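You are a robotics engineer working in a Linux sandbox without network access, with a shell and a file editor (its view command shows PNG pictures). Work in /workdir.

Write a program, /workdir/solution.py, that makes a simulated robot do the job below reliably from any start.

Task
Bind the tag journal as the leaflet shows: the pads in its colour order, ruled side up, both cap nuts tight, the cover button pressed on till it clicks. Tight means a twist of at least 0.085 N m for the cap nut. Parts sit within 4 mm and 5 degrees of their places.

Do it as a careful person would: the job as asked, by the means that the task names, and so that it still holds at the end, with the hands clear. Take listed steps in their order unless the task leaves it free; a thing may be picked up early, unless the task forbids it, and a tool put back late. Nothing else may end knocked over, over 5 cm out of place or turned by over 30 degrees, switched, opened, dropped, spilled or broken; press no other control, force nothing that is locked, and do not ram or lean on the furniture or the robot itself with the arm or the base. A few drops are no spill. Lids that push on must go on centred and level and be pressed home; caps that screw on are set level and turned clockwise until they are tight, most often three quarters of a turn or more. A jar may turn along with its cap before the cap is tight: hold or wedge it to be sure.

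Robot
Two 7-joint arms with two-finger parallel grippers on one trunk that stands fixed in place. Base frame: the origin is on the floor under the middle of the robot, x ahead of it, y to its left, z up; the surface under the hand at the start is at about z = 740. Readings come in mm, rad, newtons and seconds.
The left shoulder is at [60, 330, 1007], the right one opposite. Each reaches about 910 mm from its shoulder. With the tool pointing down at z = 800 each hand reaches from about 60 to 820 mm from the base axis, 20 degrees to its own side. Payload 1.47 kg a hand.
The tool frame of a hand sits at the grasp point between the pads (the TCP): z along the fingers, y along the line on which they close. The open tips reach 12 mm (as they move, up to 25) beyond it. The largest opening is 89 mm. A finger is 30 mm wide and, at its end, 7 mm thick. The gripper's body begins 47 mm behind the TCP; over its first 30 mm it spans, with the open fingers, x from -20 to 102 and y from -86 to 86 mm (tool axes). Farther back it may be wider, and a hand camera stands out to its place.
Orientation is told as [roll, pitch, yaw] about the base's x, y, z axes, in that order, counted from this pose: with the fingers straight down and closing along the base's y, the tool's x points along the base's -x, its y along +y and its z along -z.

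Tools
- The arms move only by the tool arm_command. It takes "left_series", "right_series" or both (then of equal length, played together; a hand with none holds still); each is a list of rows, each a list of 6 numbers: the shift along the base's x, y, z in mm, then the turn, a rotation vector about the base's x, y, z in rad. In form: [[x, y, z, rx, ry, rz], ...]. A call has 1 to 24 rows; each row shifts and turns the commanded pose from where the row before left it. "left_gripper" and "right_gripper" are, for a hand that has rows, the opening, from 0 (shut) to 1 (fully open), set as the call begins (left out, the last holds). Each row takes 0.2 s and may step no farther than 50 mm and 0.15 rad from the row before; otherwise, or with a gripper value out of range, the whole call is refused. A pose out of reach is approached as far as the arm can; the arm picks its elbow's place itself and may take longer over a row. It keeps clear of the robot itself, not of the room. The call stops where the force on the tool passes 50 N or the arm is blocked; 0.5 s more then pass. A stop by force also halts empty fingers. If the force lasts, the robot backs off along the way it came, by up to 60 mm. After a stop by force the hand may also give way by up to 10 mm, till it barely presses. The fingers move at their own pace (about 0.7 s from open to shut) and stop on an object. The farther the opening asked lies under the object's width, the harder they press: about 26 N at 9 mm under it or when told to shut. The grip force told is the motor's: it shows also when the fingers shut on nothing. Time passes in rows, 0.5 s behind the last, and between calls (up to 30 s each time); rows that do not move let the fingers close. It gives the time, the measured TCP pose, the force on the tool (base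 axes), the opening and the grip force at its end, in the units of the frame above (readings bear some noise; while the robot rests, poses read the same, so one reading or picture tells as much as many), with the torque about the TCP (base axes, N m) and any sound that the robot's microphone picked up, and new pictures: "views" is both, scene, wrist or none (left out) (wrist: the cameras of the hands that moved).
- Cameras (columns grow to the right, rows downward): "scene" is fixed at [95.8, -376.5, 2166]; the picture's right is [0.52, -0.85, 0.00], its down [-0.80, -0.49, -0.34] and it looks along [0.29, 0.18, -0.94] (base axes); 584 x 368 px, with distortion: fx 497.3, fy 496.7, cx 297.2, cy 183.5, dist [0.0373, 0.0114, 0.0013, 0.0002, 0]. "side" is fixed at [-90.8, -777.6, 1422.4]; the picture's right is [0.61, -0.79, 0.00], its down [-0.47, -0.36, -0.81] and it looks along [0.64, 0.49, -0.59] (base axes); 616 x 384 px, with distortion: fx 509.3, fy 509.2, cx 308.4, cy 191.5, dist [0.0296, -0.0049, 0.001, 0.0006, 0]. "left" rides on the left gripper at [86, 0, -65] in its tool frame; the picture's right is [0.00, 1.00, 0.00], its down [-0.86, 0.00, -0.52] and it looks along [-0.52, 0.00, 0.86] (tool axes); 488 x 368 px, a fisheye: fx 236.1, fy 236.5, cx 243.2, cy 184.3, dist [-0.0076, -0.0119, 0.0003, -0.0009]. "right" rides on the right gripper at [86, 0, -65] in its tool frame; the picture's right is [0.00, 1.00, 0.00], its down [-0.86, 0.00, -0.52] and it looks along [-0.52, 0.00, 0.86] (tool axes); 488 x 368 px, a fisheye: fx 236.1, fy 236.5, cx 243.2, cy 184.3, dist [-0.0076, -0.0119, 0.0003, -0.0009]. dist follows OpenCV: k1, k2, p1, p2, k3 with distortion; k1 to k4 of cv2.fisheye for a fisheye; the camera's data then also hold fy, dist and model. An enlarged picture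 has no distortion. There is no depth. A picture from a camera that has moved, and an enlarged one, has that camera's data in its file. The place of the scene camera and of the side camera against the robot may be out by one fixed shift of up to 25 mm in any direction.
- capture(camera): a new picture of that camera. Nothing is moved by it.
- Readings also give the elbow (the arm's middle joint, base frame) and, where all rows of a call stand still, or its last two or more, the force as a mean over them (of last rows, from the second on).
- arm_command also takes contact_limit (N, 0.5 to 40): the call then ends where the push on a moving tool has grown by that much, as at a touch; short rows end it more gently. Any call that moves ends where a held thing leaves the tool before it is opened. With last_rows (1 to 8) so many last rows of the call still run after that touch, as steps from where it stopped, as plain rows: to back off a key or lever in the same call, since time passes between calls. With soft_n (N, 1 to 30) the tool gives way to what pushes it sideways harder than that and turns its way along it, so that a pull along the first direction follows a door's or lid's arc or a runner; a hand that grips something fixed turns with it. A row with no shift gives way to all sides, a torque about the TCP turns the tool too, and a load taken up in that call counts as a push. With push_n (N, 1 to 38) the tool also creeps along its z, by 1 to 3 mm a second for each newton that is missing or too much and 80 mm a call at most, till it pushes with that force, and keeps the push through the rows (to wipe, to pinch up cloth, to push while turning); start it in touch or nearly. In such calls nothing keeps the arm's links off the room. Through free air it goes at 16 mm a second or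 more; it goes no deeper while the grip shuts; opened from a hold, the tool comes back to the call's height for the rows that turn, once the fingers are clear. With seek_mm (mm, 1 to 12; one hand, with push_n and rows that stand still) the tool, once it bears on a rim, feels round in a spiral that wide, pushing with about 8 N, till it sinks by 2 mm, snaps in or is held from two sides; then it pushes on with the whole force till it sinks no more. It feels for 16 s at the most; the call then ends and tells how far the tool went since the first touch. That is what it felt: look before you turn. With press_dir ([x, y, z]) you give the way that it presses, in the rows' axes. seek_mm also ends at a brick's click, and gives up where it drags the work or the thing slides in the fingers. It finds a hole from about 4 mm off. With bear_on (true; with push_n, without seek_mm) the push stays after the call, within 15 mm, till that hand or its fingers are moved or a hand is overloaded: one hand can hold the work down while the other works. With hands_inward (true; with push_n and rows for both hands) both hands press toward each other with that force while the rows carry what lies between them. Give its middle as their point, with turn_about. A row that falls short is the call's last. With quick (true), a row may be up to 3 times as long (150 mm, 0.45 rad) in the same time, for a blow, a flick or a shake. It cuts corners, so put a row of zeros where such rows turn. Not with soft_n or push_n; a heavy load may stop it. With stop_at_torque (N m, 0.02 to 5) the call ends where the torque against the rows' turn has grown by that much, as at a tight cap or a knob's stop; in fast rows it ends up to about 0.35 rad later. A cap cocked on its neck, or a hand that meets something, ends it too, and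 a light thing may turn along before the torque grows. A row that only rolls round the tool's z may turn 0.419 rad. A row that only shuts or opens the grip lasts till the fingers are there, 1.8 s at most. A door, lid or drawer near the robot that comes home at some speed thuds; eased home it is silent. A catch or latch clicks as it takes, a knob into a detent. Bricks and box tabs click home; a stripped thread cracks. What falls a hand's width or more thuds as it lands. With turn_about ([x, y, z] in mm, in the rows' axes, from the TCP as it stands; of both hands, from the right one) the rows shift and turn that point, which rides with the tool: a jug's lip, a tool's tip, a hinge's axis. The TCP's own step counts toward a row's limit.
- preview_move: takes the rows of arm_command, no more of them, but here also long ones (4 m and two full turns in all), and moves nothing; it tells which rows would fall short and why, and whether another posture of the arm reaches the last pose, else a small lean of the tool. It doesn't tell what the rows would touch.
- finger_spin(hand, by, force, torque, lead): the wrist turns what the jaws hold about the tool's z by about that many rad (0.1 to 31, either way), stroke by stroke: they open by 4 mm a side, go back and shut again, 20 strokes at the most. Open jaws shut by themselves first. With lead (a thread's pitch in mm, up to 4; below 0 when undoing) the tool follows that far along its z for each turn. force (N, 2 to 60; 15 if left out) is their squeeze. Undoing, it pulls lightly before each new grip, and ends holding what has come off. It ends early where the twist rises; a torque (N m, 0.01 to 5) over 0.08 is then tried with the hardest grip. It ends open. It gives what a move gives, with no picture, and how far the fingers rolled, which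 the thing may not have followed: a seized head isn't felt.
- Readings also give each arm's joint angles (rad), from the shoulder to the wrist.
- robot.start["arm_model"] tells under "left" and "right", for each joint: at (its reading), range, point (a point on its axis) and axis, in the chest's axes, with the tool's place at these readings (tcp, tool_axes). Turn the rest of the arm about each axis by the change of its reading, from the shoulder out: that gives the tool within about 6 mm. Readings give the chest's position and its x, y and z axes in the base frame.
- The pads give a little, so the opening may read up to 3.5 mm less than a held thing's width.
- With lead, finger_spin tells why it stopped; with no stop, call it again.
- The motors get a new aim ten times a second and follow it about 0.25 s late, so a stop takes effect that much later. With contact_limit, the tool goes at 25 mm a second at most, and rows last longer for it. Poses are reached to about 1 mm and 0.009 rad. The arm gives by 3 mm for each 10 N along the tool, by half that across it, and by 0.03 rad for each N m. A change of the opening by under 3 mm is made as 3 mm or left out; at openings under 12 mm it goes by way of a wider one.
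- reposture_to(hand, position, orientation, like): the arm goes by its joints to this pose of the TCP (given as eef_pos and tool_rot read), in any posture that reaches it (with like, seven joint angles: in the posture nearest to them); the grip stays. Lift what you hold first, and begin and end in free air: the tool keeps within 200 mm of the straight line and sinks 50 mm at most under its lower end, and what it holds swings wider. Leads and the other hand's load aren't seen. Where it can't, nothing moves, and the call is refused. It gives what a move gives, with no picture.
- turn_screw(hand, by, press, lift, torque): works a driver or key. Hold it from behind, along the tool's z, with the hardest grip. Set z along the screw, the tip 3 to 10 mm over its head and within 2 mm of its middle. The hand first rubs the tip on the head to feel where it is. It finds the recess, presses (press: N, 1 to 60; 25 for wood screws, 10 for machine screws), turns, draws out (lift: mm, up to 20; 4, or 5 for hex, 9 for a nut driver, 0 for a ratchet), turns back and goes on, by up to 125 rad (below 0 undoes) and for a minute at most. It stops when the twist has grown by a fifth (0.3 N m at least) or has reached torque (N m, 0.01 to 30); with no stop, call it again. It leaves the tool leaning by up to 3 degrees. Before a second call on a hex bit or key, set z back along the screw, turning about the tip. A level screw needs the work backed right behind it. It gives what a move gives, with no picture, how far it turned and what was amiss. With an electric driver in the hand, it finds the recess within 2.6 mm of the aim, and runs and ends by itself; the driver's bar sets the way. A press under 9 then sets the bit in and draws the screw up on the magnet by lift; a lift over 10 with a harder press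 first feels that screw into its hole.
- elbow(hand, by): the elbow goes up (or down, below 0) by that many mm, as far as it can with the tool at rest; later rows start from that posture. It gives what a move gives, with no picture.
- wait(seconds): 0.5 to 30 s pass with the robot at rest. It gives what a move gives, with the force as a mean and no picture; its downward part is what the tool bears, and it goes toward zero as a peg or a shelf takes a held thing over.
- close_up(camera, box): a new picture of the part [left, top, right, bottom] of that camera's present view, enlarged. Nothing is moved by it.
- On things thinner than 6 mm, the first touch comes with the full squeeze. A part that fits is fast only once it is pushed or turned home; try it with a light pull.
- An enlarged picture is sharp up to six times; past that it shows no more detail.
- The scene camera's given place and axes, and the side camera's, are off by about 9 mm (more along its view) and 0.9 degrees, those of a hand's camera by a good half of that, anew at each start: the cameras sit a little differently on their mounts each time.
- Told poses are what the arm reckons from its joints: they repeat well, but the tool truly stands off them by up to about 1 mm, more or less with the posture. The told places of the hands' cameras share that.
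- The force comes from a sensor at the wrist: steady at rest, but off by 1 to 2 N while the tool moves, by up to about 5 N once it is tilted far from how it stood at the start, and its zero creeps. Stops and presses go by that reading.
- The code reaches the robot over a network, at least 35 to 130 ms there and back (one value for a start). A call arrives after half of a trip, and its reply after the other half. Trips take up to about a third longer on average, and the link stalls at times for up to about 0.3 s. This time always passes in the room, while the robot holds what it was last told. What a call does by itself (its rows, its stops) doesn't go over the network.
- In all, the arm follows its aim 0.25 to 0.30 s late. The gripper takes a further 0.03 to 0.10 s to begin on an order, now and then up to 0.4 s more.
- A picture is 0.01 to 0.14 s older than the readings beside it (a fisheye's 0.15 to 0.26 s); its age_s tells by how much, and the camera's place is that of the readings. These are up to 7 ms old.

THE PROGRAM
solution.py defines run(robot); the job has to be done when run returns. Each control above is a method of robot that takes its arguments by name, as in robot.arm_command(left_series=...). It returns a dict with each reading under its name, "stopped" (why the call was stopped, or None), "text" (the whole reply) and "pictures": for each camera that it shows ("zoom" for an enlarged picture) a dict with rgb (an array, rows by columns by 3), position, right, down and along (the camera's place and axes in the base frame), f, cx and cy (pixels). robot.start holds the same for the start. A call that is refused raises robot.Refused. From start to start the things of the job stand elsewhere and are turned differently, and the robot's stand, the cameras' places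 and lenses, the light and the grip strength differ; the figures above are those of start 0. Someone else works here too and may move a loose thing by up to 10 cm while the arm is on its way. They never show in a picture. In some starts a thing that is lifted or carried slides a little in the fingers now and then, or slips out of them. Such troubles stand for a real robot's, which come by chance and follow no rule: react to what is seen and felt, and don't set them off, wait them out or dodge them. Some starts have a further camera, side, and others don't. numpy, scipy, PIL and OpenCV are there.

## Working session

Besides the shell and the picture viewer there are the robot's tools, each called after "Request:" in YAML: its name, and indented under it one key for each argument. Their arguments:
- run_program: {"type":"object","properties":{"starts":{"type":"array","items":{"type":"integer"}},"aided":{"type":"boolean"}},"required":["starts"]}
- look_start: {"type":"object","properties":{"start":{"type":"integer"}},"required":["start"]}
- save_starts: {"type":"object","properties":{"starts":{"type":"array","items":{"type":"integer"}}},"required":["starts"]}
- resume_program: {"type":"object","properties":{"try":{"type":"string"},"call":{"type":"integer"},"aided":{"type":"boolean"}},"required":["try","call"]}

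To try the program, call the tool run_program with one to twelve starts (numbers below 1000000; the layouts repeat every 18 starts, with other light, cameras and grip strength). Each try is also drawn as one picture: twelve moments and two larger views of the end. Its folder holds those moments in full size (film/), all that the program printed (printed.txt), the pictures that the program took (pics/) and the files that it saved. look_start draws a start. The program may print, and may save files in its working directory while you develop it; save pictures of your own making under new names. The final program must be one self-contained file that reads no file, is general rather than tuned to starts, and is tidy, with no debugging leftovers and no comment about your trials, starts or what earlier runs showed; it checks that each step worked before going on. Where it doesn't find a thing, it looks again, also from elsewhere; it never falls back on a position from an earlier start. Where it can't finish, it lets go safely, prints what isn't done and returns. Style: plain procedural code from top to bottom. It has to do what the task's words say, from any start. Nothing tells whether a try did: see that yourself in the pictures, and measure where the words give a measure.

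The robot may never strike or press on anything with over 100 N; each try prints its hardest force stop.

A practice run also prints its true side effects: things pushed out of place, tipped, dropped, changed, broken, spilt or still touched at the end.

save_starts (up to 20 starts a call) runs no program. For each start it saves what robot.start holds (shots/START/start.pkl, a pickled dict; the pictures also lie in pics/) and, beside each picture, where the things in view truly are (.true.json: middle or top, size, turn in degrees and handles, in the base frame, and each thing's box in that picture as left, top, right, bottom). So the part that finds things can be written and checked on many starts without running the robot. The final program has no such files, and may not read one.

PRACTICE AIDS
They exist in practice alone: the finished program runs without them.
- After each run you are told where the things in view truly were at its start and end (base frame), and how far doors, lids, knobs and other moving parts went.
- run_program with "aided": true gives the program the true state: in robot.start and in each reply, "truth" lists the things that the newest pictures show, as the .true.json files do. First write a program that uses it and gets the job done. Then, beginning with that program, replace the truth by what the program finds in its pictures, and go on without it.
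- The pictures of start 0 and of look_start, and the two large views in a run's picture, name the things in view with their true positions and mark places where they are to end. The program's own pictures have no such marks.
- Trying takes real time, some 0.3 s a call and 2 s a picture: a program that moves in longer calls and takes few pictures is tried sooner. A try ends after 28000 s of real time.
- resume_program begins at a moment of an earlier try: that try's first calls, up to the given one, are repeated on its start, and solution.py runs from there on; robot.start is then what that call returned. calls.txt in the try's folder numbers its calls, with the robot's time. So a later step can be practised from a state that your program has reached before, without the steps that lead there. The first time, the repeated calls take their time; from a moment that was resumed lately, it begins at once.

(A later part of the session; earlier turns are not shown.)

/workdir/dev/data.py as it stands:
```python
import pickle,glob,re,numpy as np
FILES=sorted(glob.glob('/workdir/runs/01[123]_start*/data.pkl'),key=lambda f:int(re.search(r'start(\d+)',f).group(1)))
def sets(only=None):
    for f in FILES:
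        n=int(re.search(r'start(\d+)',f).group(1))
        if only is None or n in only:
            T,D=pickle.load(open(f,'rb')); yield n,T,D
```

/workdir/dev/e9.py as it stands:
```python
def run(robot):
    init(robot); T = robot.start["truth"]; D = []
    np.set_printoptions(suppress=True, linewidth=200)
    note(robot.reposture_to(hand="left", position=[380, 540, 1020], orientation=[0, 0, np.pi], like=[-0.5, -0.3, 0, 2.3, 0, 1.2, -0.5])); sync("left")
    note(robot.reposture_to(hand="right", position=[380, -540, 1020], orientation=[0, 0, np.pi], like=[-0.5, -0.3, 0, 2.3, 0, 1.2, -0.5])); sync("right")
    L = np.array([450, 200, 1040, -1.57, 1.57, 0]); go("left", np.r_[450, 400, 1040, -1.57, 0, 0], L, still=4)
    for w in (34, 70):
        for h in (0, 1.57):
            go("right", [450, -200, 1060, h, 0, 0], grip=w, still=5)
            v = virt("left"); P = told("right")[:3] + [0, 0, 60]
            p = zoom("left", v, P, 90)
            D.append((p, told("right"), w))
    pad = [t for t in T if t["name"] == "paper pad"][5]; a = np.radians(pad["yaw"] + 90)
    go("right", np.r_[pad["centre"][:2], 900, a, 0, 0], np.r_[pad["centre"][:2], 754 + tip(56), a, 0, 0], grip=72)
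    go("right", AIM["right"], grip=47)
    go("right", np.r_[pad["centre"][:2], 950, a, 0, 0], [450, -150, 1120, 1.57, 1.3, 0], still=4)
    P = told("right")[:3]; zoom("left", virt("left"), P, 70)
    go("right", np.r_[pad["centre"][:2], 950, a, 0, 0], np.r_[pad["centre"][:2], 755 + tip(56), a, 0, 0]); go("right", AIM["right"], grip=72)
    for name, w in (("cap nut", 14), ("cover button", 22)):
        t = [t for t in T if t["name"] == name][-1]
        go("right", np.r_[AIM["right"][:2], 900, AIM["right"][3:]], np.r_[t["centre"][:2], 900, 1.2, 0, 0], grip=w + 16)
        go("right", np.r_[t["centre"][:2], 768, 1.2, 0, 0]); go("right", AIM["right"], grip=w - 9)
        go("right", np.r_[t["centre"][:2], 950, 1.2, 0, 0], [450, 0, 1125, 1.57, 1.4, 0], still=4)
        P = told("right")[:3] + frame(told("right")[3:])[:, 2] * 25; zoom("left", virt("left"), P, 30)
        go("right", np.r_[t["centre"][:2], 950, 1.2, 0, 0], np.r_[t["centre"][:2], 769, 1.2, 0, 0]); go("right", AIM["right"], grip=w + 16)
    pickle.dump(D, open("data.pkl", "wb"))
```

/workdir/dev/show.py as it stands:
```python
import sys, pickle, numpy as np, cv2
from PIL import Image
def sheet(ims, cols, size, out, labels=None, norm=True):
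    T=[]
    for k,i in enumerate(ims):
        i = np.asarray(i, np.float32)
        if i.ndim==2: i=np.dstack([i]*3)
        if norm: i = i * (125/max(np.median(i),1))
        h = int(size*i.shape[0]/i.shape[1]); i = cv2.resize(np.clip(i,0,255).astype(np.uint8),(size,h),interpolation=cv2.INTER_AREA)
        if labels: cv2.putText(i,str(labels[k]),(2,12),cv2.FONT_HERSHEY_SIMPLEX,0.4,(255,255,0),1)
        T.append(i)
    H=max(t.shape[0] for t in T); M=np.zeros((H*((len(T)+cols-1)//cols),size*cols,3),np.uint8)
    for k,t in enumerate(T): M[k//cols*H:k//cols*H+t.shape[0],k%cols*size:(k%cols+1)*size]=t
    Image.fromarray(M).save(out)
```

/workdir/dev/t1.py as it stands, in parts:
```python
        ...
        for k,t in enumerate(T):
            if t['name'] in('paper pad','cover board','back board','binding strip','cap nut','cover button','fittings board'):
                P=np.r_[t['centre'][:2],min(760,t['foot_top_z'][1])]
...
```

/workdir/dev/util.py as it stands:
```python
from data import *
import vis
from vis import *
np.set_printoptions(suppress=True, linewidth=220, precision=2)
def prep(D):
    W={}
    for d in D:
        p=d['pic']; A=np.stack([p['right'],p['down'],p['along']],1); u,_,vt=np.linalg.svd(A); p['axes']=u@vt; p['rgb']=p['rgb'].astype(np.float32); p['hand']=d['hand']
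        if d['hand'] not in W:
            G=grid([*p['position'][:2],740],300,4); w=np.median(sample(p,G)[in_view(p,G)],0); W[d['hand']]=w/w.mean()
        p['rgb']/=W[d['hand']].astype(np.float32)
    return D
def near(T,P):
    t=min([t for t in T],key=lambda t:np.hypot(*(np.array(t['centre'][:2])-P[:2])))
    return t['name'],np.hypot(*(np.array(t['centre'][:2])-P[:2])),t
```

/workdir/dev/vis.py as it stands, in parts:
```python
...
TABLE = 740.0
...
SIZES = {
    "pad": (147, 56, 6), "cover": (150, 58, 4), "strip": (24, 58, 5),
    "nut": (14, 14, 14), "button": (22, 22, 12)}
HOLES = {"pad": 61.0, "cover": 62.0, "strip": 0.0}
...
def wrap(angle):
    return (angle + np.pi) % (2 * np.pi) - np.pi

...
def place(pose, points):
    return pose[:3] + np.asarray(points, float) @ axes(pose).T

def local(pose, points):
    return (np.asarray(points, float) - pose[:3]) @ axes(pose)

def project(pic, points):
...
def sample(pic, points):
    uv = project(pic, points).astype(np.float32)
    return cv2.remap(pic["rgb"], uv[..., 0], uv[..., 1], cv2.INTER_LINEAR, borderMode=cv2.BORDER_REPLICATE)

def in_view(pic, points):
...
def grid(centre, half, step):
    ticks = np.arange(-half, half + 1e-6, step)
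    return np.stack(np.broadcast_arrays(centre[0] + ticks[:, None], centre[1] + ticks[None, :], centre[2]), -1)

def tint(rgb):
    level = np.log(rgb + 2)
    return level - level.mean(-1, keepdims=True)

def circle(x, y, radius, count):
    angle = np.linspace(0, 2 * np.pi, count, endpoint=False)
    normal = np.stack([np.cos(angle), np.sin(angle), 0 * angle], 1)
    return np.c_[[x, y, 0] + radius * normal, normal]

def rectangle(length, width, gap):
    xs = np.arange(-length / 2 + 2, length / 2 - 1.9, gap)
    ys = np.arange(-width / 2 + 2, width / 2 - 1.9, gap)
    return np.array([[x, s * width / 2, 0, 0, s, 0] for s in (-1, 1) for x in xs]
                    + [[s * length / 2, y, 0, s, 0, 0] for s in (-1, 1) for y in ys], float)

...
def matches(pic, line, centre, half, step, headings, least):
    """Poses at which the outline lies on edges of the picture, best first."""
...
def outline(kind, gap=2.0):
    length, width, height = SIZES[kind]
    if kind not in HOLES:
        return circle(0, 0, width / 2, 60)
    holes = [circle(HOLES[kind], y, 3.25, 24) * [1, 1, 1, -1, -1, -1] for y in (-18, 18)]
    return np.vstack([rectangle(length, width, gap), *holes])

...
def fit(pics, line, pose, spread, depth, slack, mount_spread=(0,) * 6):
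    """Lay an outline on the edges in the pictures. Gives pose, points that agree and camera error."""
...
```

```bash
cd /workdir/dev && cat >> util.py <<'E'
from show import sheet
def draw(p,line,pose,ag=None,gain=None):
    im=p['rgb']*(gain or 125/np.median(p['rgb'])); im=np.clip(im,0,255).astype(np.uint8).copy()
    for k,(u,v) in enumerate(project(p,place(pose,line[:,:3]))):
        cv2.circle(im,(int(round(u*8)),int(round(v*8))),8,(0,255,0) if ag is None or ag[k] else (255,0,0),-1,cv2.LINE_AA,3)
    return im
E
cat > t4.py <<'E'
from util import *
import time
ims=[]
for n,T,D in sets([1]):
    prep(D); t0=time.time()
    for H in('left','right'):
        cal=[d for d in D if d['tag']=='cal' and d['hand']==H]; t=cal[0]['thing']; a=np.radians(t['yaw']+90)
        pics=[d['pic'] for d in cal]; line=outline('pad'); own=[]
        for p in pics:
            m=matches(p,line,[*t['centre'][:2],760],110,1.2,a+np.radians([-4,0,4]),0.3)[0]
            q,ag,_=fit([p],line,m[0],[5,5,10,.1,.03,.03],6,4); own.append(q); ims.append(draw(p,line,q,ag[0])); print(q,p['position'],p['f'],p['cx'],p['cy'])
sheet(ims,4,400,'../tmp/m.png',norm=False)
E
python t4.py
```

```text
[518.31 114.83 753.33   0.3   -0.01  -0.  ] [513.2 110.8 949.6] 388.3 243.9 384.5
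[514.98 112.85 752.09   0.3   -0.01   0.01] [513.2 110.2 950.7] 389.5 246.6 382.7
[520.97 110.6  750.46   0.29  -0.    -0.01] [514.1 110.6 949.9] 386.9 243.9 386.8
[513.04 112.25 771.63   0.3   -0.01  -0.  ] [ 513.9  110.8 1040.4] 665.2 244.1 434.9
[ 588.52 -325.12  757.42    0.05   -0.11    0.03] [ 577.9 -328.1  948.9] 389.5 244.0 382.3
[ 580.87 -323.7   754.94    0.05   -0.05   -0.01] [ 576.9 -328.3  948.6] 389.5 244.0 382.3
[ 587.81 -333.16  754.42    0.04   -0.12   -0.  ] [ 576.7 -328.5  948.1] 388.3 243.9 384.5
[ 582.49 -326.03  770.22    0.05   -0.01   -0.  ] [ 577.2 -326.8 1038.2] 664.1 244.1 438.2
```

View /workdir/tmp/m.png

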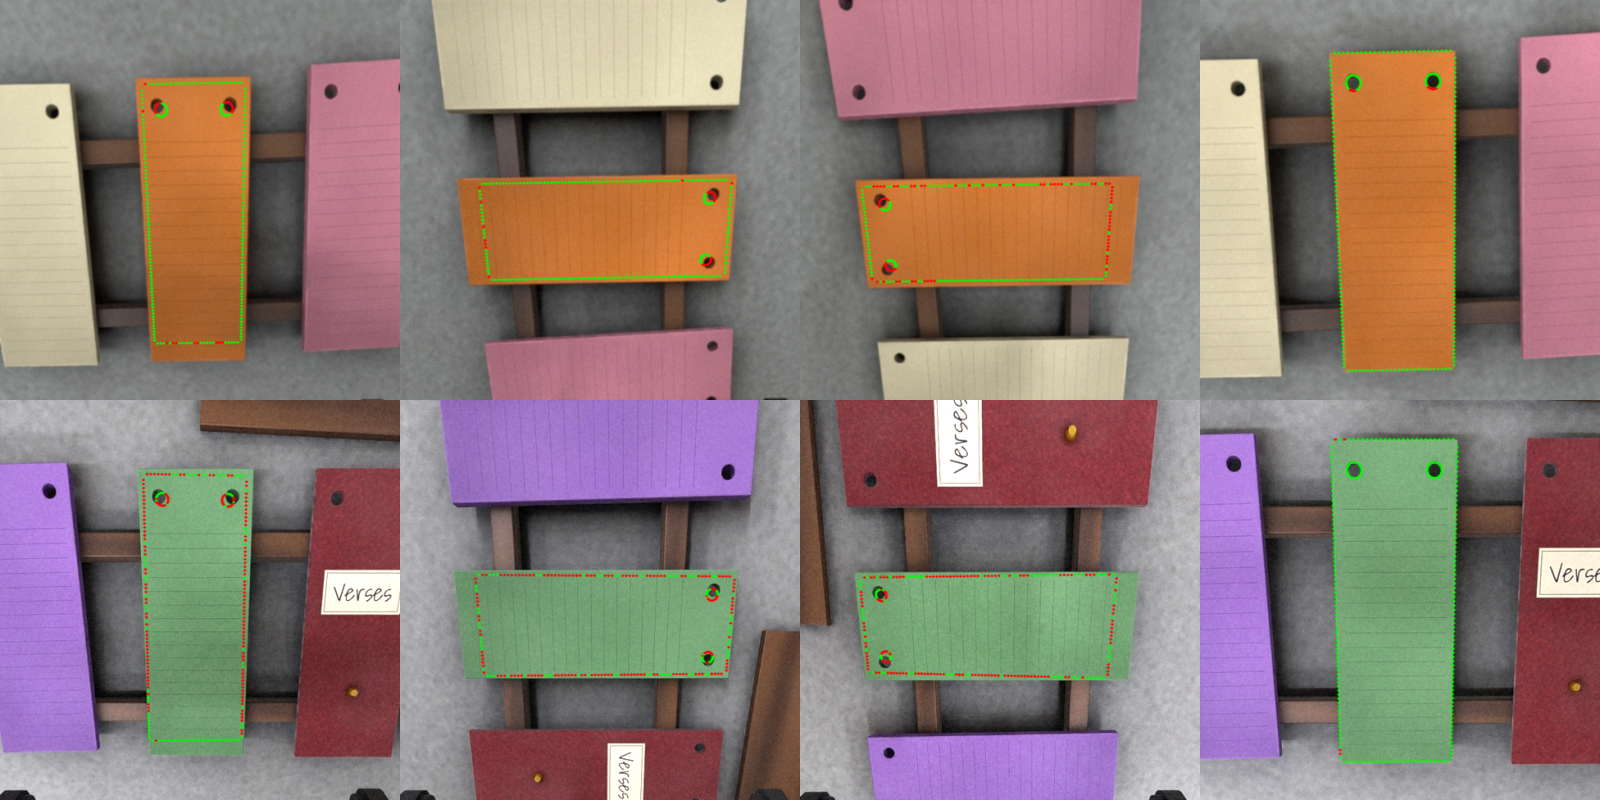

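```bash
cd /workdir/dev && cat >> vis.py <<'E'

def tones(pic, points):
    """Colour of the picture at the points: nought on the bare table, brightness counting little."""
    level = np.log(cv2.GaussianBlur(sample(pic, points), (0, 0), 0.7) + 2)
    level -= np.median(level[in_view(pic, points)].mean(-1))
    return level - 0.7 * level.mean(-1, keepdims=True)

def patches(pic, centre, half, step):
    """Areas of one colour on the level plane through centre: pose, length, width and tone of each."""
    points = grid(centre, half, step)
    seen, tone = in_view(pic, points), tones(pic, points)
    todo = (seen & (np.linalg.norm(tone, axis=-1) > 0.15)).astype(np.uint8)
    found = []
    for _ in range(150):
        _, depth, _, (column, row) = cv2.minMaxLoc(cv2.distanceTransform(todo, cv2.DIST_L2, 3))
        if depth * step < 4:
            break
        core = np.linalg.norm(points - points[row, column], axis=-1) < min(8, 0.7 * depth * step)
        colour = np.median(tone[core], 0)
        alike = seen & (np.linalg.norm(tone - colour, axis=-1) < 0.08 + 0.12 * np.linalg.norm(colour))
        labels = cv2.connectedComponents(alike.astype(np.uint8), connectivity=4)[1]
        patch = (labels == labels[core].max()) & alike
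        todo[core | (cv2.dilate(patch.astype(np.uint8), np.ones((3, 3))) > 0)] = 0
        if patch.sum() * step ** 2 > 25:
            middle, (length, width), angle = cv2.minAreaRect(points[patch][:, :2].astype(np.float32))
            heading = np.radians(angle + 90 * (width > length))
            found.append((np.r_[middle, centre[2], heading, 0, 0], max(length, width) + 2 * step,
                          min(length, width) + 2 * step, np.median(tone[patch], 0), patch.sum() * step ** 2))
    return found
E
cat > t3.py <<'E'
from util import *
import time,pickle
R=[]
for n,T,D in sets():
    prep(D); t0=time.time()
    for k,d in enumerate(D):
        if d['tag']!='survey': continue
        p=d['pic']
        for pose,L,W,c,A in patches(p,[*p['position'][:2],756],300,1.5):
            nm,dist,t=near([t for t in T if t['name'] not in('paper rest','leaflet')],pose)
            R.append((n,k,nm if dist<22 else '-',T.index(t),pose,L,W,c,A,np.hypot(*(pose[:2]-p['position'][:2]))))
print(time.time()-t0,len(R))
pickle.dump(R,open('../tmp/R.pkl','wb'))
for nm in('paper pad','cover board','back board','binding strip','cap nut','fittings board','cover button'):
    best={}
    for r in R:
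        if r[2]==nm and (r[0],r[3]) not in best or r[2]==nm and r[8]>best[r[0],r[3]][8]: best[r[0],r[3]]=r
    v=np.array([np.r_[r[5],r[6],r[8]/r[5]/r[6],r[7].mean()/.3,r[7]-r[7].mean()] for r in best.values()])
    print(nm,len(v)); print(np.percentile(v,[0,5,50,95,100],axis=0))
E
python t3.py
```

```text
2.158787250518799 6019
paper pad 182
[[120.13  54.38   0.16  -0.35  -0.38  -0.28  -0.71]
 [142.62  56.78   0.86  -0.3   -0.37  -0.27  -0.69]
 [148.89  59.13   0.9   -0.11   0.08   0.04  -0.11]
 [155.01  61.93   0.92   0.33   0.58   0.26   0.39]
 [402.82 213.     0.93   0.45   0.6    0.26   0.4 ]]
cover board 26
[[146.11  58.58   0.68  -0.74   0.45  -0.29  -0.22]
 [148.23  59.16   0.7   -0.73   0.45  -0.28  -0.22]
 [151.53  61.21   0.75  -0.65   0.48  -0.27  -0.2 ]
 [154.37  63.41   0.77  -0.55   0.5   -0.26  -0.19]
 [156.06  66.46   0.78  -0.51   0.5   -0.26  -0.18]]
back board 26
[[133.5   55.5    0.87  -0.81   0.43  -0.29  -0.23]
 [136.87  55.5    0.87  -0.8    0.47  -0.29  -0.22]
 [147.    57.     0.89  -0.75   0.5   -0.28  -0.22]
 [150.    59.62   0.92  -0.63   0.51  -0.26  -0.2 ]
 [153.    61.5    0.93  -0.6    0.51  -0.23  -0.19]]
binding strip 26
[[ 58.5   26.48   0.38  -1.17   0.03  -0.03  -0.23]
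 [ 59.84  27.01   0.44  -1.16   0.04  -0.03  -0.2 ]
 [ 64.69  30.26   0.74  -1.02   0.07  -0.01  -0.06]
 [ 98.64  45.84   0.81  -0.88   0.22   0.    -0.03]
 [116.56  47.26   0.83  -0.87   0.25   0.    -0.03]]
cap nut 45
[[ 11.05   7.02   0.16  -0.75  -0.01  -0.03  -0.65]
 [ 12.     7.5    0.25  -0.58   0.    -0.01  -0.63]
 [ 15.    12.55   0.47  -0.35   0.38   0.15  -0.53]
 [113.05  44.03   0.6   -0.11   0.43   0.19  -0.01]
 [422.1   64.87   0.81   0.42   0.46   0.2    0.  ]]
fittings board 52
[[ 97.5   39.     0.15  -1.02   0.    -0.04  -0.27]
 [101.1   40.5    0.32  -0.94   0.16  -0.04  -0.26]
 [144.    42.7    0.73  -0.54   0.25  -0.03  -0.23]
 [152.13  46.87   0.91  -0.4    0.29  -0.01  -0.14]
 [168.05  81.39   0.92  -0.28   0.29   0.01  -0.02]]
cover button 25
[[ 10.5    9.     0.14  -0.44  -0.04  -0.01  -0.02]
 [ 12.    10.5    0.26  -0.43  -0.03  -0.01  -0.02]
 [ 15.75  12.     0.58   0.69  -0.02  -0.     0.02]
 [ 57.39  39.21   0.67   0.76   0.02   0.     0.04]
 [462.31 163.4    0.69   0.78   0.03   0.     0.04]]
```

```bash
cd /workdir/dev && cat > t5.py <<'E'
from util import *
import pickle
R=pickle.load(open('../tmp/R.pkl','rb'))
ims=[];lab=[]
for n,T,D in sets():
    prep(D)
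    for i,t in enumerate(T):
        nm=t['name']
        if nm not in('paper pad','cover board','back board','binding strip','cap nut'): continue
        L0,W0={'paper pad':(149,59),'cover board':(151,61),'back board':(147,58),'binding strip':(62,28),'cap nut':(16,13)}[nm]
        tol=(14,7) if nm!='cap nut' else (9,8)
        ok=[r for r in R if r[0]==n and r[3]==i and r[2]==nm and abs(r[5]-L0)<tol[0] and abs(r[6]-W0)<tol[1]]
        if not ok:
            P=np.r_[t['centre'][:2],756]
            ds=[d for d in D if d['tag']=='survey' and in_view(d['pic'],P)]
            if not ds: print(n,nm,t['centre'],'not in view'); continue
            p=min(ds,key=lambda d:np.linalg.norm(d['pic']['position']-P))['pic']
            G=grid(P,90 if nm!='cap nut' else 45,0.75)[::-1,::-1]
            ims.append(sample(p,G)*in_view(p,G)[...,None]); lab.append(f'{n} {nm} {np.hypot(*(P-p["position"])[:2]):.0f}')
sheet(ims,8,200,'../tmp/m.png',lab)
E
python t5.py
```

```text
(no output)
```

View /workdir/tmp/m.png

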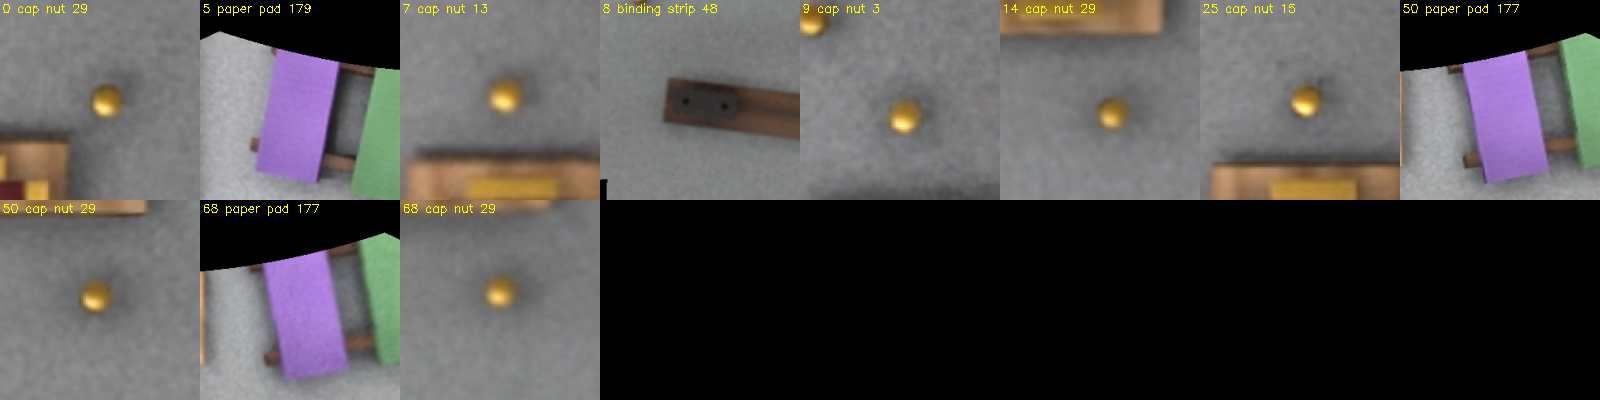

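```bash
cd /workdir/dev && cat >> vis.py <<'E'

LEAN = 0.349
def find_leaflet(pic):
    """Pose of the middle of the leaflet's lower edge, where the table turns white, and how clear it is."""
    best, pose = 0, None
    for heading in np.radians(np.arange(-30, 31, 1.5)):
        points = place(np.r_[850, -150, TABLE, heading, 0, 0], grid([0, 0, 0], 500, 2.5)[100:-100])
        light = np.log(sample(pic, points).mean(-1) + 2)
        rise = np.clip(np.roll(light, -1, 0) - np.roll(light, 2, 0), -0.25, 0.25) * in_view(pic, points)
        score = cv2.filter2D(rise[2:-1], -1, np.r_[-np.ones(12), np.ones(169), -np.ones(12)][None]) / 169
        if score.max() > best:
            best = score.max()
            pose = np.r_[points[2:-1][np.unravel_index(score.argmax(), score.shape)], heading, 0, 0]
    return pose, best
E
cat > t6.py <<'E'
from util import *
import time
ims=[]
for n,T,D in sets():
    prep(D); t=[t for t in T if t['name']=='leaflet'][0]; a=np.radians(t['yaw']+90); tr=np.r_[t['centre'][:2]]-96.5*np.array([np.cos(a),np.sin(a)])
    t0=time.time(); q5,s5=find_leaflet(D[5]['pic']); p=D[6]['pic']; q,s=find_leaflet(p)
    face=np.r_[q[:4],np.pi/2-LEAN,0]; face[:3]=place(face,[141,0,0])
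    line=rectangle(282,420,6)
    f,ag,_=fit([p],line,face,[10,10,10,.03,.02,.01],0,12)
    print(n,q5[:2]-tr,round(q5[3]-a,3),round(s5,2),q[:2]-tr,round(q[3]-a,3),round(s,2),f-face,ag.mean().round(2),round(time.time()-t0,1))
    G=place(f,grid([0,0,0],220,1)[70:-70][::-1,::-1]); ims.append(sample(p,G)*in_view(p,G)[...,None])
sheet(ims[:12],4,441,'../tmp/m.png')
E
python t6.py
```

```text
0 [ 2. -2.] 0.0 0.25 [-0.5 -2. ] 0.0 0.25 [  6.49  -1.76 -11.27  -0.04  -0.     0.04] 0.51 0.8
1 [ 3.09 -0.49] 0.0 0.24 [ 288.91 -246.72] 0.0 0.19 [-12.44  -1.3    6.05   0.01   0.04   0.  ] 0.29 0.7
2 [0.16 4.82] -0.009 0.24 [2.53 9.88] -0.009 0.19 [ -6.39 -14.97  17.14  -0.05  -0.19   0.02] 0.21 0.7
3 [  9.47 -10.96] 0.009 0.24 [251.94 557.63] 0.035 0.22 [10.65 -7.88  0.02  0.01 -0.2   0.  ] 0.38 0.7
4 [5.34 1.32] -0.026 0.24 [  4.  -12.5] 0.0 0.24 [ 7.7   0.7  -8.67 -0.07 -0.05  0.06] 0.46 0.7
5 [ 6.19 -3.94] 0.009 0.24 [ 3.75 -1.38] 0.009 0.24 [16.35 -2.83  0.02  0.01 -0.17  0.  ] 0.66 0.7
6 [-0.65  1.64] 0.0 0.25 [-0.65  1.64] 0.0 0.26 [ 18.95   3.09 -17.12   0.01  -0.08  -0.01] 0.51 0.7
7 [  4.68 -10.22] -0.017 0.24 [ 245.19 -340.62] 0.637 0.17 [-15.14   1.71 -16.67  -0.03   0.11  -0.  ] 0.23 0.7
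8 [  4.19 -10.66] 0.0 0.24 [  4.19 -10.66] 0.0 0.24 [-203.59   95.24  121.63    0.      0.      0.  ] 0.41 0.7
9 [ -4.71 -11.18] -0.017 0.24 [217.94 503.63] 0.035 0.21 [13.08 -6.87  0.42  0.01 -0.23  0.  ] 0.45 0.7
10 [3.72 2.79] 0.017 0.25 [254.66 545.85] -0.113 0.24 [-0.  0.  0.  0.  0.  0.] 0.0 0.7
11 [7.06 4.53] -0.026 0.25 [264. 568.] 0.0 0.23 [ 4.19 -0.43  6.31 -0.02 -0.18 -0.  ] 0.35 0.7
12 [4.04 6.83] -0.009 0.24 [1.54 6.76] -0.009 0.24 [ 2.82 -3.73 -2.94  0.01 -0.09  0.  ] 0.31 0.7
13 [12.77  9.06] -0.026 0.25 [12.77  9.06] -0.026 0.25 [13.72 -6.08 -0.44  0.01 -0.17  0.03] 0.65 0.7
14 [-4.57 -5.27] -0.009 0.25 [-2.07 -5.34] -0.009 0.25 [ 24.02  -2.   -12.87   0.01  -0.18   0.  ] 0.65 0.7
15 [-1.71  2.54] -0.009 0.25 [ 263.13 -483.09] -0.087 0.23 [ 38.4  -14.47 -22.79  -0.    -0.29   0.  ] 0.49 0.7
16 [-5.31  3.1 ] 0.017 0.25 [-5.18  0.6 ] 0.017 0.25 [-19.69 -16.53  22.97  -0.03  -0.12   0.  ] 0.14 0.8
17 [0.07 0.96] 0.009 0.25 [272.18 -15.25] 0.009 0.17 [-4.76  1.5  12.92 -0.01 -0.17  0.  ] 0.35 0.7
25 [-1.13 -5.3 ] 0.009 0.25 [247.58 612.26] 0.218 0.22 [  0.1  -13.45   0.35  -0.02   0.    -0.  ] 0.26 0.7
30 [ 4.31 -3.17] -0.009 0.24 [ 1.74 -0.73] -0.009 0.24 [-199.41  -20.56  121.71   -0.      0.     -0.  ] 0.51 0.7
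33 [3.08 4.43] -0.009 0.25 [ 268.13 -479.09] -0.087 0.18 [ 25.73  -3.67 -11.61   0.    -0.29   0.  ] 0.47 0.7
50 [ 5.36 -8.03] -0.009 0.24 [3.19 4.53] -0.009 0.25 [15.87 -3.67 -2.55  0.01 -0.18 -0.  ] 0.64 0.7
68 [ 6.49 -8.68] 0.017 0.25 [ 7.93 -5.6 ] -0.009 0.25 [16.35  3.01 -3.17  0.02 -0.18 -0.  ] 0.65 0.7
77 [ -1.51 -11.24] 0.009 0.24 [-3.88 -6.18] 0.009 0.24 [ 12.89   0.65 -18.38   0.    -0.02  -0.01] 0.49 0.7
94 [1.5 0. ] 0.0 0.25 [215.98 544.35] 0.026 0.2 [-10.67   2.22  12.9   -0.01  -0.03  -0.  ] 0.25 0.7
103 [-5.5  3.5] 0.0 0.25 [-3.   3.5] 0.0 0.25 [21.81 -2.09 -9.73 -0.   -0.18  0.01] 0.66 0.7
```

View /workdir/tmp/m.png

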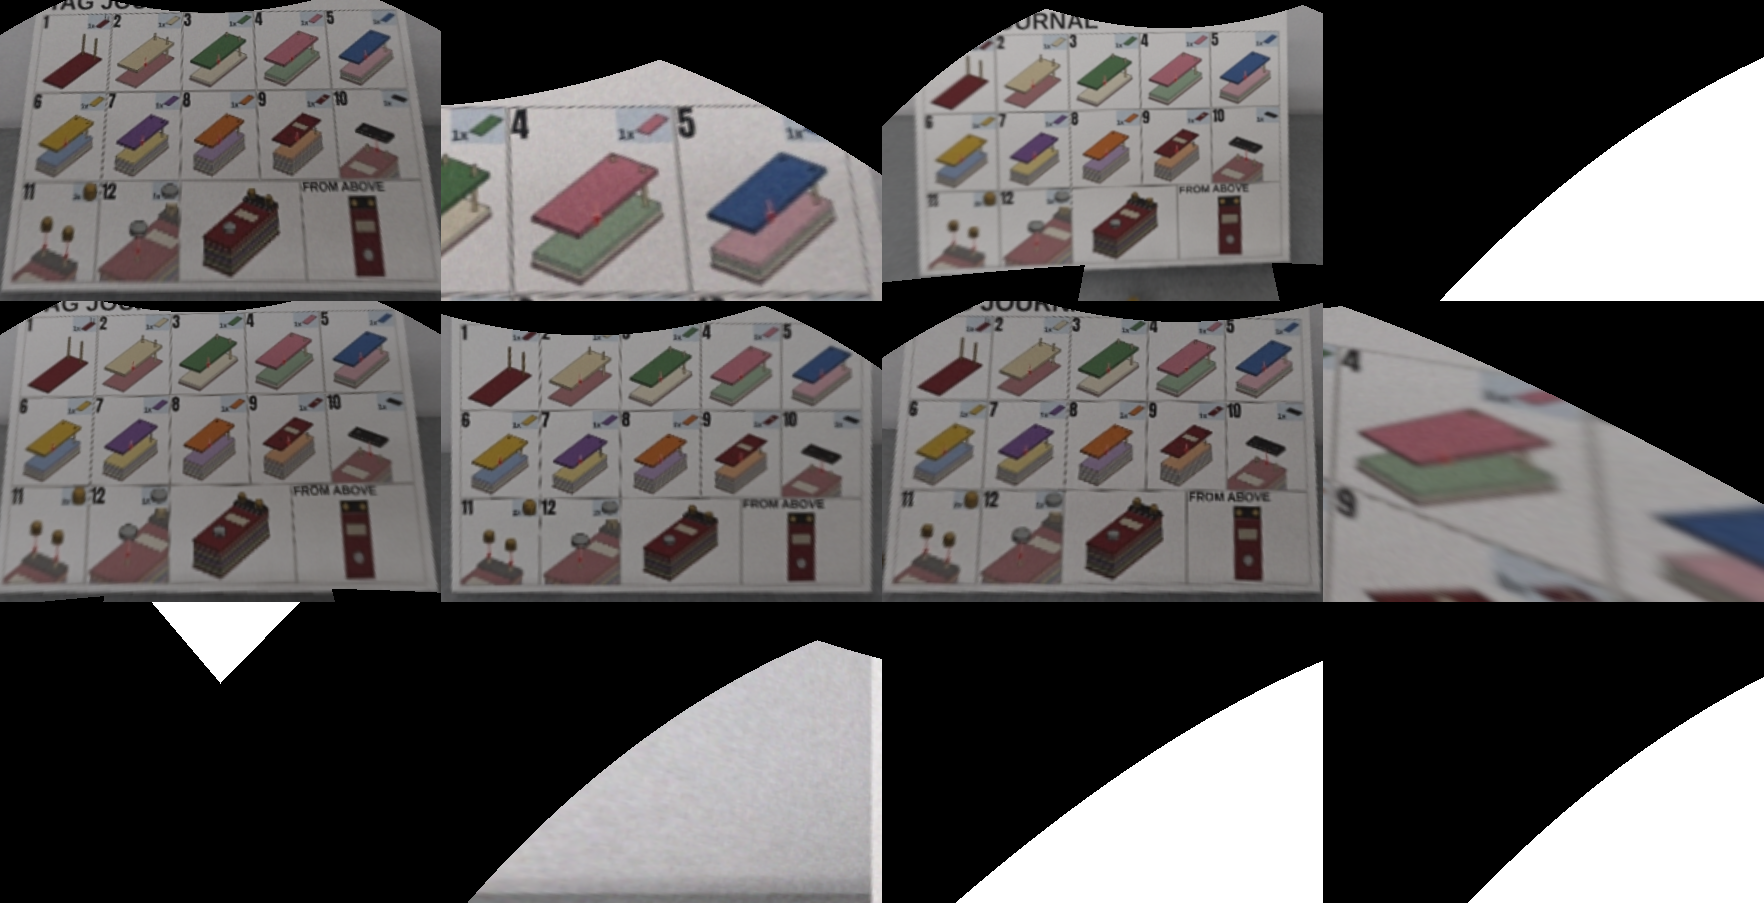

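```bash
cd /workdir/dev && cat > t6.py <<'E'
from util import *
import time
ims=[];C=[]
def read(p,q):
    face=np.r_[q[:4],np.radians(60),0]
    along,across=np.meshgrid(np.arange(-14,15,2.0),np.arange(-3,3.1,2))
    swatch=np.stack([0.7*along+0.7*across,-0.7*along+0.7*across,0*along],-1).reshape(-1,3)
    middles=np.array([[234-88*(k//5),160-81*(k%5),0] for k in range(1,8)])
    best=None
    for shift in grid([0,0,0],24,2).reshape(-1,3):
        P=place(face,middles[:,None]+swatch+shift)
        t=tint(sample(p,P)); c=np.median(t,1)
        s=np.linalg.norm(c,axis=1).sum()-np.linalg.norm(t-c[:,None],axis=2).mean(1).sum()
        if best is None or s>best[0]: best=(s,shift,c,P)
    return best
for n,T,D in sets():
    prep(D); t0=time.time(); q,s5=find_leaflet(D[5]['pic']); p=D[6]['pic']
    s,shift,c,P=read(p,q); C.append(c)
    print(n,round(s,2),shift,round(time.time()-t0,1))
    face=np.r_[q[:4],np.radians(60),0]
    G=place(face,grid([153+shift[0],shift[1],0],220,1)[60:-60][::-1,::-1]); im=sample(p,G)
    for x,y,_ in local(face,P.reshape(-1,3)[::3])-shift: im[int(160-(x-153)),int(220-y)]=255
    ims.append(im)
C=np.array(C); print(np.median(C,0),C.std(0).max(1),np.abs(C-np.median(C,0)).max((0,2)),sep='\n')
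sheet(ims[:8],4,441,'../tmp/m.png')
E
python t6.py
```

```text
0 3.39 [0. 4. 0.] 0.4
1 3.36 [2. 8. 0.] 0.4
2 3.31 [0. 2. 0.] 0.4
3 3.45 [ 2. 12.  0.] 0.4
4 3.36 [0. 6. 0.] 0.4
5 3.45 [-2.  4.  0.] 0.4
6 3.33 [-4.  2.  0.] 0.5
7 3.34 [ 0. 10.  0.] 0.4
8 3.4 [2. 8. 0.] 0.4
9 3.36 [-2. 12.  0.] 0.4
10 3.27 [-4.  2.  0.] 0.4
11 3.38 [-2.  8.  0.] 0.4
12 3.34 [-2. -2.  0.] 0.4
13 3.2 [ 0. -2.  0.] 0.4
14 3.2 [-6.  4.  0.] 0.4
15 3.3 [-4.  0.  0.] 0.4
16 3.21 [-2.  0.  0.] 0.5
17 3.29 [-2.  4.  0.] 0.5
25 3.36 [-4.  6.  0.] 0.5
30 3.39 [-2.  8.  0.] 0.4
33 3.19 [-4. -2.  0.] 0.4
50 3.34 [-2. 12.  0.] 0.4
68 3.25 [-2.  8.  0.] 0.4
77 3.31 [-4. 16.  0.] 0.4
94 3.33 [-8.  8.  0.] 0.4
103 3.26 [-4.  2.  0.] 0.4
[[ 0.12  0.04 -0.16]
 [-0.09  0.22 -0.14]
 [ 0.28 -0.19 -0.09]
 [-0.34 -0.03  0.37]
 [ 0.46  0.24 -0.71]
 [ 0.06 -0.27  0.22]
 [ 0.62  0.04 -0.66]]
[0.01 0.   0.01 0.   0.02 0.   0.02]
[0.02 0.02 0.01 0.01 0.04 0.01 0.04]
```

View /workdir/tmp/m.png

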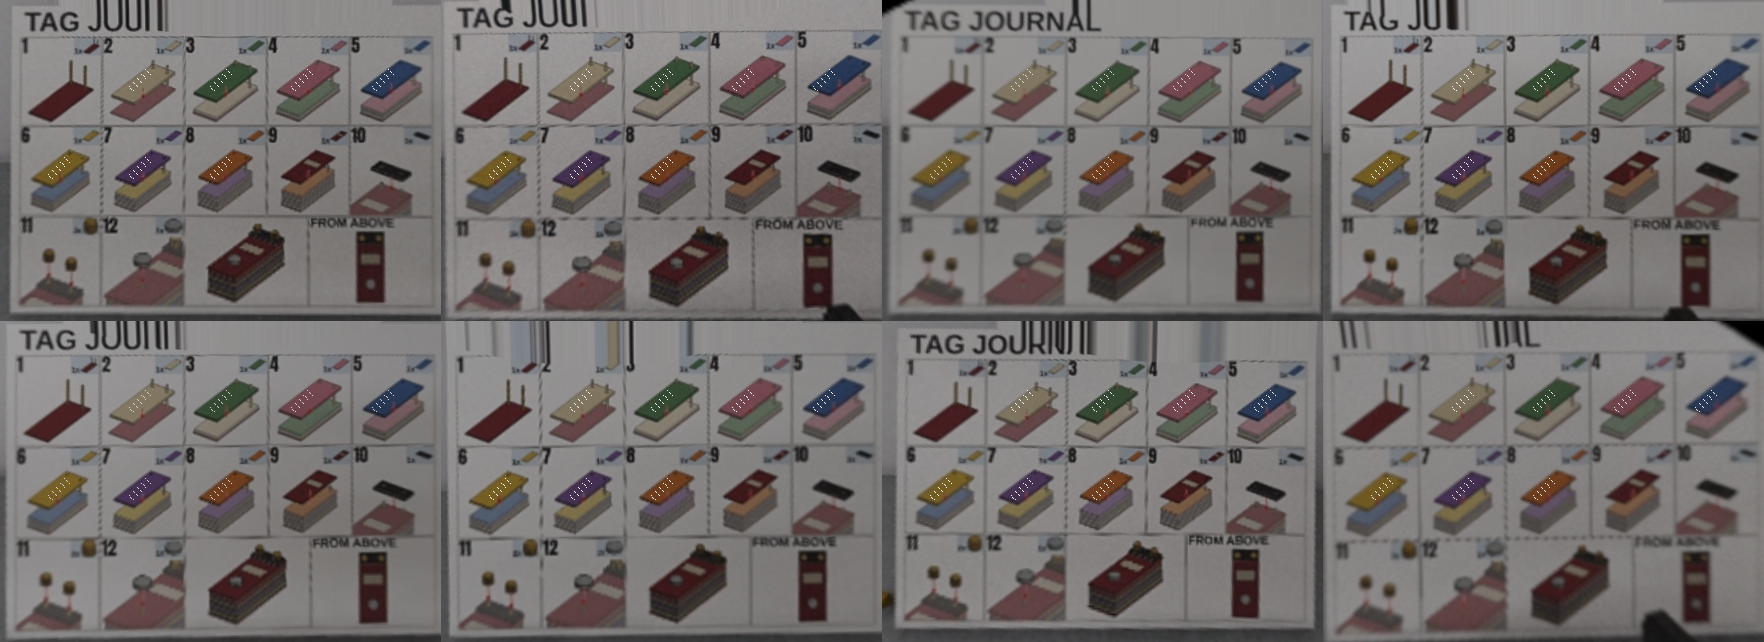

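```bash
cd /workdir/dev && cat >> vis.py <<'E'

RED, BRASS = np.array([0.49, -0.28, -0.21]), np.array([0.42, 0.17, -0.59])

def shades(pic, points):
    """Tint of the picture at the points, and their brightness against the usual one there."""
    rgb = cv2.GaussianBlur(sample(pic, points), (0, 0), 0.8)
    light = np.log(rgb + 2).mean(-1)
    return tint(rgb), light - np.median(light)

def rings(pic, points, radius):
    """How well a circle of this radius, round each point of a grid, lies on edges."""
    image = cv2.GaussianBlur(np.sqrt(sample(pic, points) + 4), (0, 0), 1.0)
    gx, gy = np.gradient(image, axis=(0, 1))
    strength = (gx ** 2 + gy ** 2).sum(-1)
    field = ((gx + 1j * gy) ** 2).sum(-1) / (strength + 8 * np.median(strength) + 1e-9)
    radius /= np.linalg.norm(points[0, 1] - points[0, 0])
    ticks = np.arange(-int(radius + 4), int(radius + 4) + 1)
    offset = ticks[:, None] + 1j * ticks[None, :]
    kernel = np.exp(-0.8 * (np.abs(offset) - radius) ** 2)
    return fftconvolve(field, kernel / kernel.sum() * np.exp(-2j * np.angle(offset)), "same").real

def candidates(pic, kind, colour, centre, half):
    """Rough poses of what looks like such a part, on the level plane through centre."""
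    step = max(0.8 * (pic["position"][2] - centre[2]) / pic["f"], half / 220)
    points = grid(centre, half, step)
    seen, (tints, light) = in_view(pic, points), shades(pic, points)
    length, width = sorted(SIZES[kind][:2], reverse=True)
    if kind == "button":
        score = rings(pic, points, width / 2) * seen
        inside = cv2.blur(np.linalg.norm(tints, axis=-1), (int(12 / step),) * 2)
        peak = (score == cv2.dilate(score, np.ones((int(20 / step),) * 2))) & (score > 0.2) & (inside < 0.1)
        return [np.r_[point, 0, 0, 0, s, 0] for point, s in zip(points[peak], score[peak])]
    if kind == "strip":
        mask = (np.linalg.norm(tints, axis=-1) < 0.19) & (light < -0.6)
    else:
        mask = np.linalg.norm(tints - colour, axis=-1) < (0.3 if kind == "nut" else 0.09 + 0.1 * np.linalg.norm(colour))
    mask = cv2.morphologyEx((mask & seen).astype(np.uint8), cv2.MORPH_OPEN, np.ones((3, 3)))
    found = []
    for contour in cv2.findContours(mask, cv2.RETR_EXTERNAL, cv2.CHAIN_APPROX_NONE)[0]:
        middle, sides, angle = cv2.minAreaRect(points[contour[:, 0, 1], contour[:, 0, 0], :2].astype(np.float32))
        long, short = max(sides) + 2 * step, min(sides) + 2 * step
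        if abs(long - length) < 8 + 0.07 * length and abs(short - width) < 5 + 0.07 * width:
            heading = np.radians(angle + 90 * ((sides[1] > sides[0]) != (kind == "strip")))
            found.append(np.r_[middle, centre[2], wrap(2 * heading) / 2, 0, 0, long, short])
    return found
E
cat > t7.py <<'E'
from util import *
import time
PAD=np.array([[ 0.10,0.04,-0.14],[-0.11,0.22,-0.12],[ 0.26,-0.19,-0.07],[-0.36,-0.03,0.39],[ 0.44,0.24,-0.69],[ 0.04,-0.27,0.24],[ 0.60,0.04,-0.64]])
G={};B={}
for n,T,D in sets():
    prep(D); t0=time.time()
    lf=[t for t in T if t['name']=='leaflet'][0]; LP=np.r_[lf['centre'],np.radians(lf['yaw']+90),0,0]
    want=[('pad',PAD[k],[T[k]]) for k in range(7)]+[('cover',RED,[t for t in T if t['name'] in('cover board','back board')]),('strip',None,[t for t in T if t['name']=='binding strip']),('nut',BRASS,[t for t in T if t['name']=='cap nut']),('button',None,[t for t in T if t['name']=='cover button'])]
    for kind,col,ts in want:
        hit={}
        for d in D:
            if d['tag']!='survey': continue
            p=d['pic']
            for q in candidates(p,kind,col,[*p['position'][:2],756 if kind in HOLES else 748],260):
                l=local(LP,q[:3])
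                if l[0]>-105 and abs(l[1])<215 or not(300<q[0]<930 and -780<q[1]<380): continue
                nm,dist,t=near(ts,q)
                if dist<25: hit.setdefault(ts.index(t),[]).append(q)
                else: B.setdefault(kind,[]).append((n,near(T,q)[0],round(near(T,q)[1]),q[[0,1,6,7]]))
        for i,t in enumerate(ts):
            if i not in hit: print('MISS',n,kind,t['centre'])
            else: G.setdefault(kind,[]).append(max(hit[i],key=lambda q:q[6])[6:])
for k in G: print(k,np.percentile(G[k],[0,5,50,95,100],axis=0).T, 'false',len(B.get(k,[])))
for k in B:
    for b in sorted(B[k],key=lambda b:-b[3][2])[:14]: print(k,b)
E
python t7.py
```

```text
MISS 0 pad [437.0, 167.0, 757.0]
MISS 0 pad [449.0, -9.0, 757.0]
MISS 1 pad [486.0, 195.0, 757.0]
MISS 1 pad [543.0, 29.0, 757.0]
MISS 1 strip [715.0, 280.0, 756.0]
MISS 2 pad [521.0, 2.0, 757.0]
MISS 3 pad [457.0, 99.0, 757.0]
MISS 4 pad [434.0, 86.0, 757.0]
MISS 5 pad [470.0, 62.0, 757.0]
MISS 5 pad [574.0, -668.0, 757.0]
MISS 5 strip [699.0, 100.0, 756.0]
MISS 6 pad [518.0, 132.0, 757.0]
MISS 6 pad [596.0, -26.0, 757.0]
MISS 7 pad [493.0, 117.0, 757.0]
MISS 7 pad [492.0, -409.0, 757.0]
MISS 7 pad [467.0, -58.0, 757.0]
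MISS 7 cover [458.0, -491.0, 758.0]
MISS 8 pad [539.0, 222.0, 757.0]
MISS 9 pad [491.0, 92.0, 757.0]
MISS 9 pad [573.0, -402.0, 757.0]
MISS 10 pad [541.0, 174.0, 757.0]
MISS 10 pad [558.0, -1.0, 757.0]
MISS 10 strip [669.0, 184.0, 756.0]
MISS 11 pad [508.0, 129.0, 757.0]
MISS 12 pad [496.0, 114.0, 757.0]
MISS 12 pad [467.0, -60.0, 757.0]
MISS 13 pad [565.0, 147.0, 757.0]
MISS 13 pad [609.0, -24.0, 757.0]
MISS 14 pad [618.0, 144.0, 757.0]
MISS 14 pad [621.0, -32.0, 757.0]
MISS 15 pad [488.0, 114.0, 757.0]
MISS 15 pad [434.0, -54.0, 757.0]
MISS 16 pad [427.0, 165.0, 757.0]
MISS 16 pad [486.0, -1.0, 757.0]
MISS 16 strip [663.0, 189.0, 756.0]
MISS 17 pad [487.0, 139.0, 757.0]
MISS 17 pad [506.0, -36.0, 757.0]
MISS 17 strip [677.0, 67.0, 756.0]
MISS 25 pad [493.0, 117.0, 757.0]
MISS 30 pad [496.0, 114.0, 757.0]
MISS 30 pad [467.0, -60.0, 757.0]
MISS 33 pad [488.0, 114.0, 757.0]
MISS 33 pad [434.0, -54.0, 757.0]
MISS 33 cover [467.0, -502.0, 758.0]
MISS 33 strip [663.0, 128.0, 756.0]
MISS 50 pad [618.0, 144.0, 757.0]
MISS 68 pad [618.0, 144.0, 757.0]
MISS 68 pad [621.0, -32.0, 757.0]
MISS 77 pad [470.0, 62.0, 757.0]
MISS 77 pad [525.0, -106.0, 757.0]
MISS 77 pad [574.0, -668.0, 757.0]
MISS 77 strip [699.0, 100.0, 756.0]
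MISS 94 pad [434.0, 86.0, 757.0]
MISS 103 pad [565.0, 147.0, 757.0]
MISS 103 pad [609.0, -24.0, 757.0]
pad [[130.8  142.82 148.57 153.75 158.36]
 [ 52.    56.42  61.42  64.54  64.81]] false 6
cover [[135.91 141.75 148.28 152.2  153.54]
 [ 54.36  55.55  58.44  62.3   63.76]] false 0
strip [[56.73 57.27 60.43 63.09 63.91]
 [18.91 18.97 27.17 28.51 29.81]] false 17
nut [[13.05 13.07 16.39 19.1  20.01]
 [11.87 11.89 13.12 15.5  16.74]] false 37
button [[0.5  0.52 0.68 0.78 0.8 ]
 [0.   0.   0.   0.   0.  ]] false 1763
strip (15, 'paper pad', 71, array([ 578.27, -386.7 ,   69.86,   27.9 ]))
strip (11, 'fittings board', 67, array([ 656.09, -447.29,   68.94,   26.12]))
strip (8, 'paper pad', 55, array([577.76, 260.85,  67.62,  17.96]))
strip (103, 'cover board', 40, array([ 630.46, -506.69,   65.58,   25.75]))
strip (10, 'paper pad', 70, array([ 526.58, -387.44,   65.18,   29.3 ]))
strip (14, 'paper rest', 20, array([ 633.02, -475.95,   65.04,   29.57]))
strip (68, 'paper rest', 13, array([ 638.  , -469.31,   57.99,   29.02]))
strip (0, 'paper pad', 57, array([472.41, 212.27,  56.66,  29.19]))
strip (0, 'paper rest', 70, array([ 531.19, -428.  ,   54.65,   22.11]))
strip (17, 'paper pad', 36, array([514.92,  -1.2 ,  53.44,  28.17]))
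strip (6, 'paper rest', 16, array([550.49,  95.36,  52.16,  29.34]))
strip (10, 'paper rest', 15, array([ 470.08, -397.46,   52.  ,   26.  ]))
strip (6, 'paper pad', 42, array([588.5 ,  15.57,  50.46,  26.68]))
strip (14, 'cover board', 56, array([ 633.4 , -557.98,   48.61,   25.6 ]))
nut (2, 'back board', 68, array([ 669.27, -341.57,   21.35,   15.42]))
nut (2, 'back board', 68, array([ 556.99, -264.42,   20.24,   17.86]))
nut (77, 'back board', 71, array([ 553.8 , -286.26,   20.18,   16.62]))
nut (12, 'paper pad', 71, array([548.99,  36.01,  17.92,  15.53]))
nut (6, 'back board', 56, array([ 656.52, -237.37,   16.65,   14.27]))
nut (77, 'back board', 70, array([ 555.58, -213.83,   16.62,   16.62]))
nut (77, 'back board', 63, array([ 664.33, -288.39,   16.61,    8.3 ]))
nut (1, 'back board', 45, array([609.88, -96.99,  15.81,   9.09]))
nut (2, 'back board', 55, array([ 670.11, -297.17,   14.29,   10.72]))
nut (5, 'back board', 69, array([ 666.67, -296.13,   14.28,    9.52]))
nut (9, 'back board', 42, array([ 602.15, -179.61,   14.27,    9.51]))
nut (6, 'back board', 56, array([ 658.9 , -164.84,   14.27,   11.89]))
nut (25, 'back board', 56, array([ 614.8 , -224.78,   14.24,    9.5 ]))
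nut (7, 'paper pad', 70, array([547.91,  34.67,  13.12,  13.12]))
button (17, 'cover board', 23, array([ 452.21, -464.4 ,    0.52,    0.  ]))
button (0, 'cover board', 22, array([ 480.89, -493.58,    0.52,    0.  ]))
button (68, 'cover board', 24, array([ 681.56, -495.78,    0.51,    0.  ]))
button (33, 'cover board', 20, array([ 480.26, -517.21,    0.51,    0.  ]))
button (17, 'cover board', 18, array([ 459.34, -488.17,    0.51,    0.  ]))
button (16, 'cover board', 21, array([ 518.44, -453.17,    0.51,    0.  ]))
button (9, 'cover board', 19, array([ 573.18, -478.93,    0.5 ,    0.  ]))
button (103, 'cover board', 16, array([ 654.57, -469.34,    0.5 ,    0.  ]))
button (33, 'cover board', 22, array([ 487.4 , -494.62,    0.49,    0.  ]))
button (2, 'cover board', 16, array([ 553.53, -609.68,    0.49,    0.  ]))
button (8, 'cover board', 25, array([ 454.53, -384.94,    0.49,    0.  ]))
button (5, 'cover board', 26, array([ 618.69, -581.22,    0.49,    0.  ]))
button (17, 'paper pad', 59, array([ 453.39, -326.56,    0.49,    0.  ]))
button (12, 'cover board', 22, array([ 517.56, -509.06,    0.49,    0.  ]))
pad (5, 'paper rest', 17, array([471.94,  33.11, 157.18,  55.55]))
pad (77, 'paper rest', 16, array([469.58,  30.65, 156.  ,  60.27]))
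pad (94, 'fittings board', 6, array([608.26, 162.26, 155.04,  48.8 ]))
pad (77, 'paper pad', 26, array([529.66, -80.65, 154.82,  61.45]))
pad (16, 'fittings board', 3, array([663.49, 155.82, 152.94,  47.59]))
pad (4, 'fittings board', 5, array([608.96, 151.33, 149.13,  47.22]))
```

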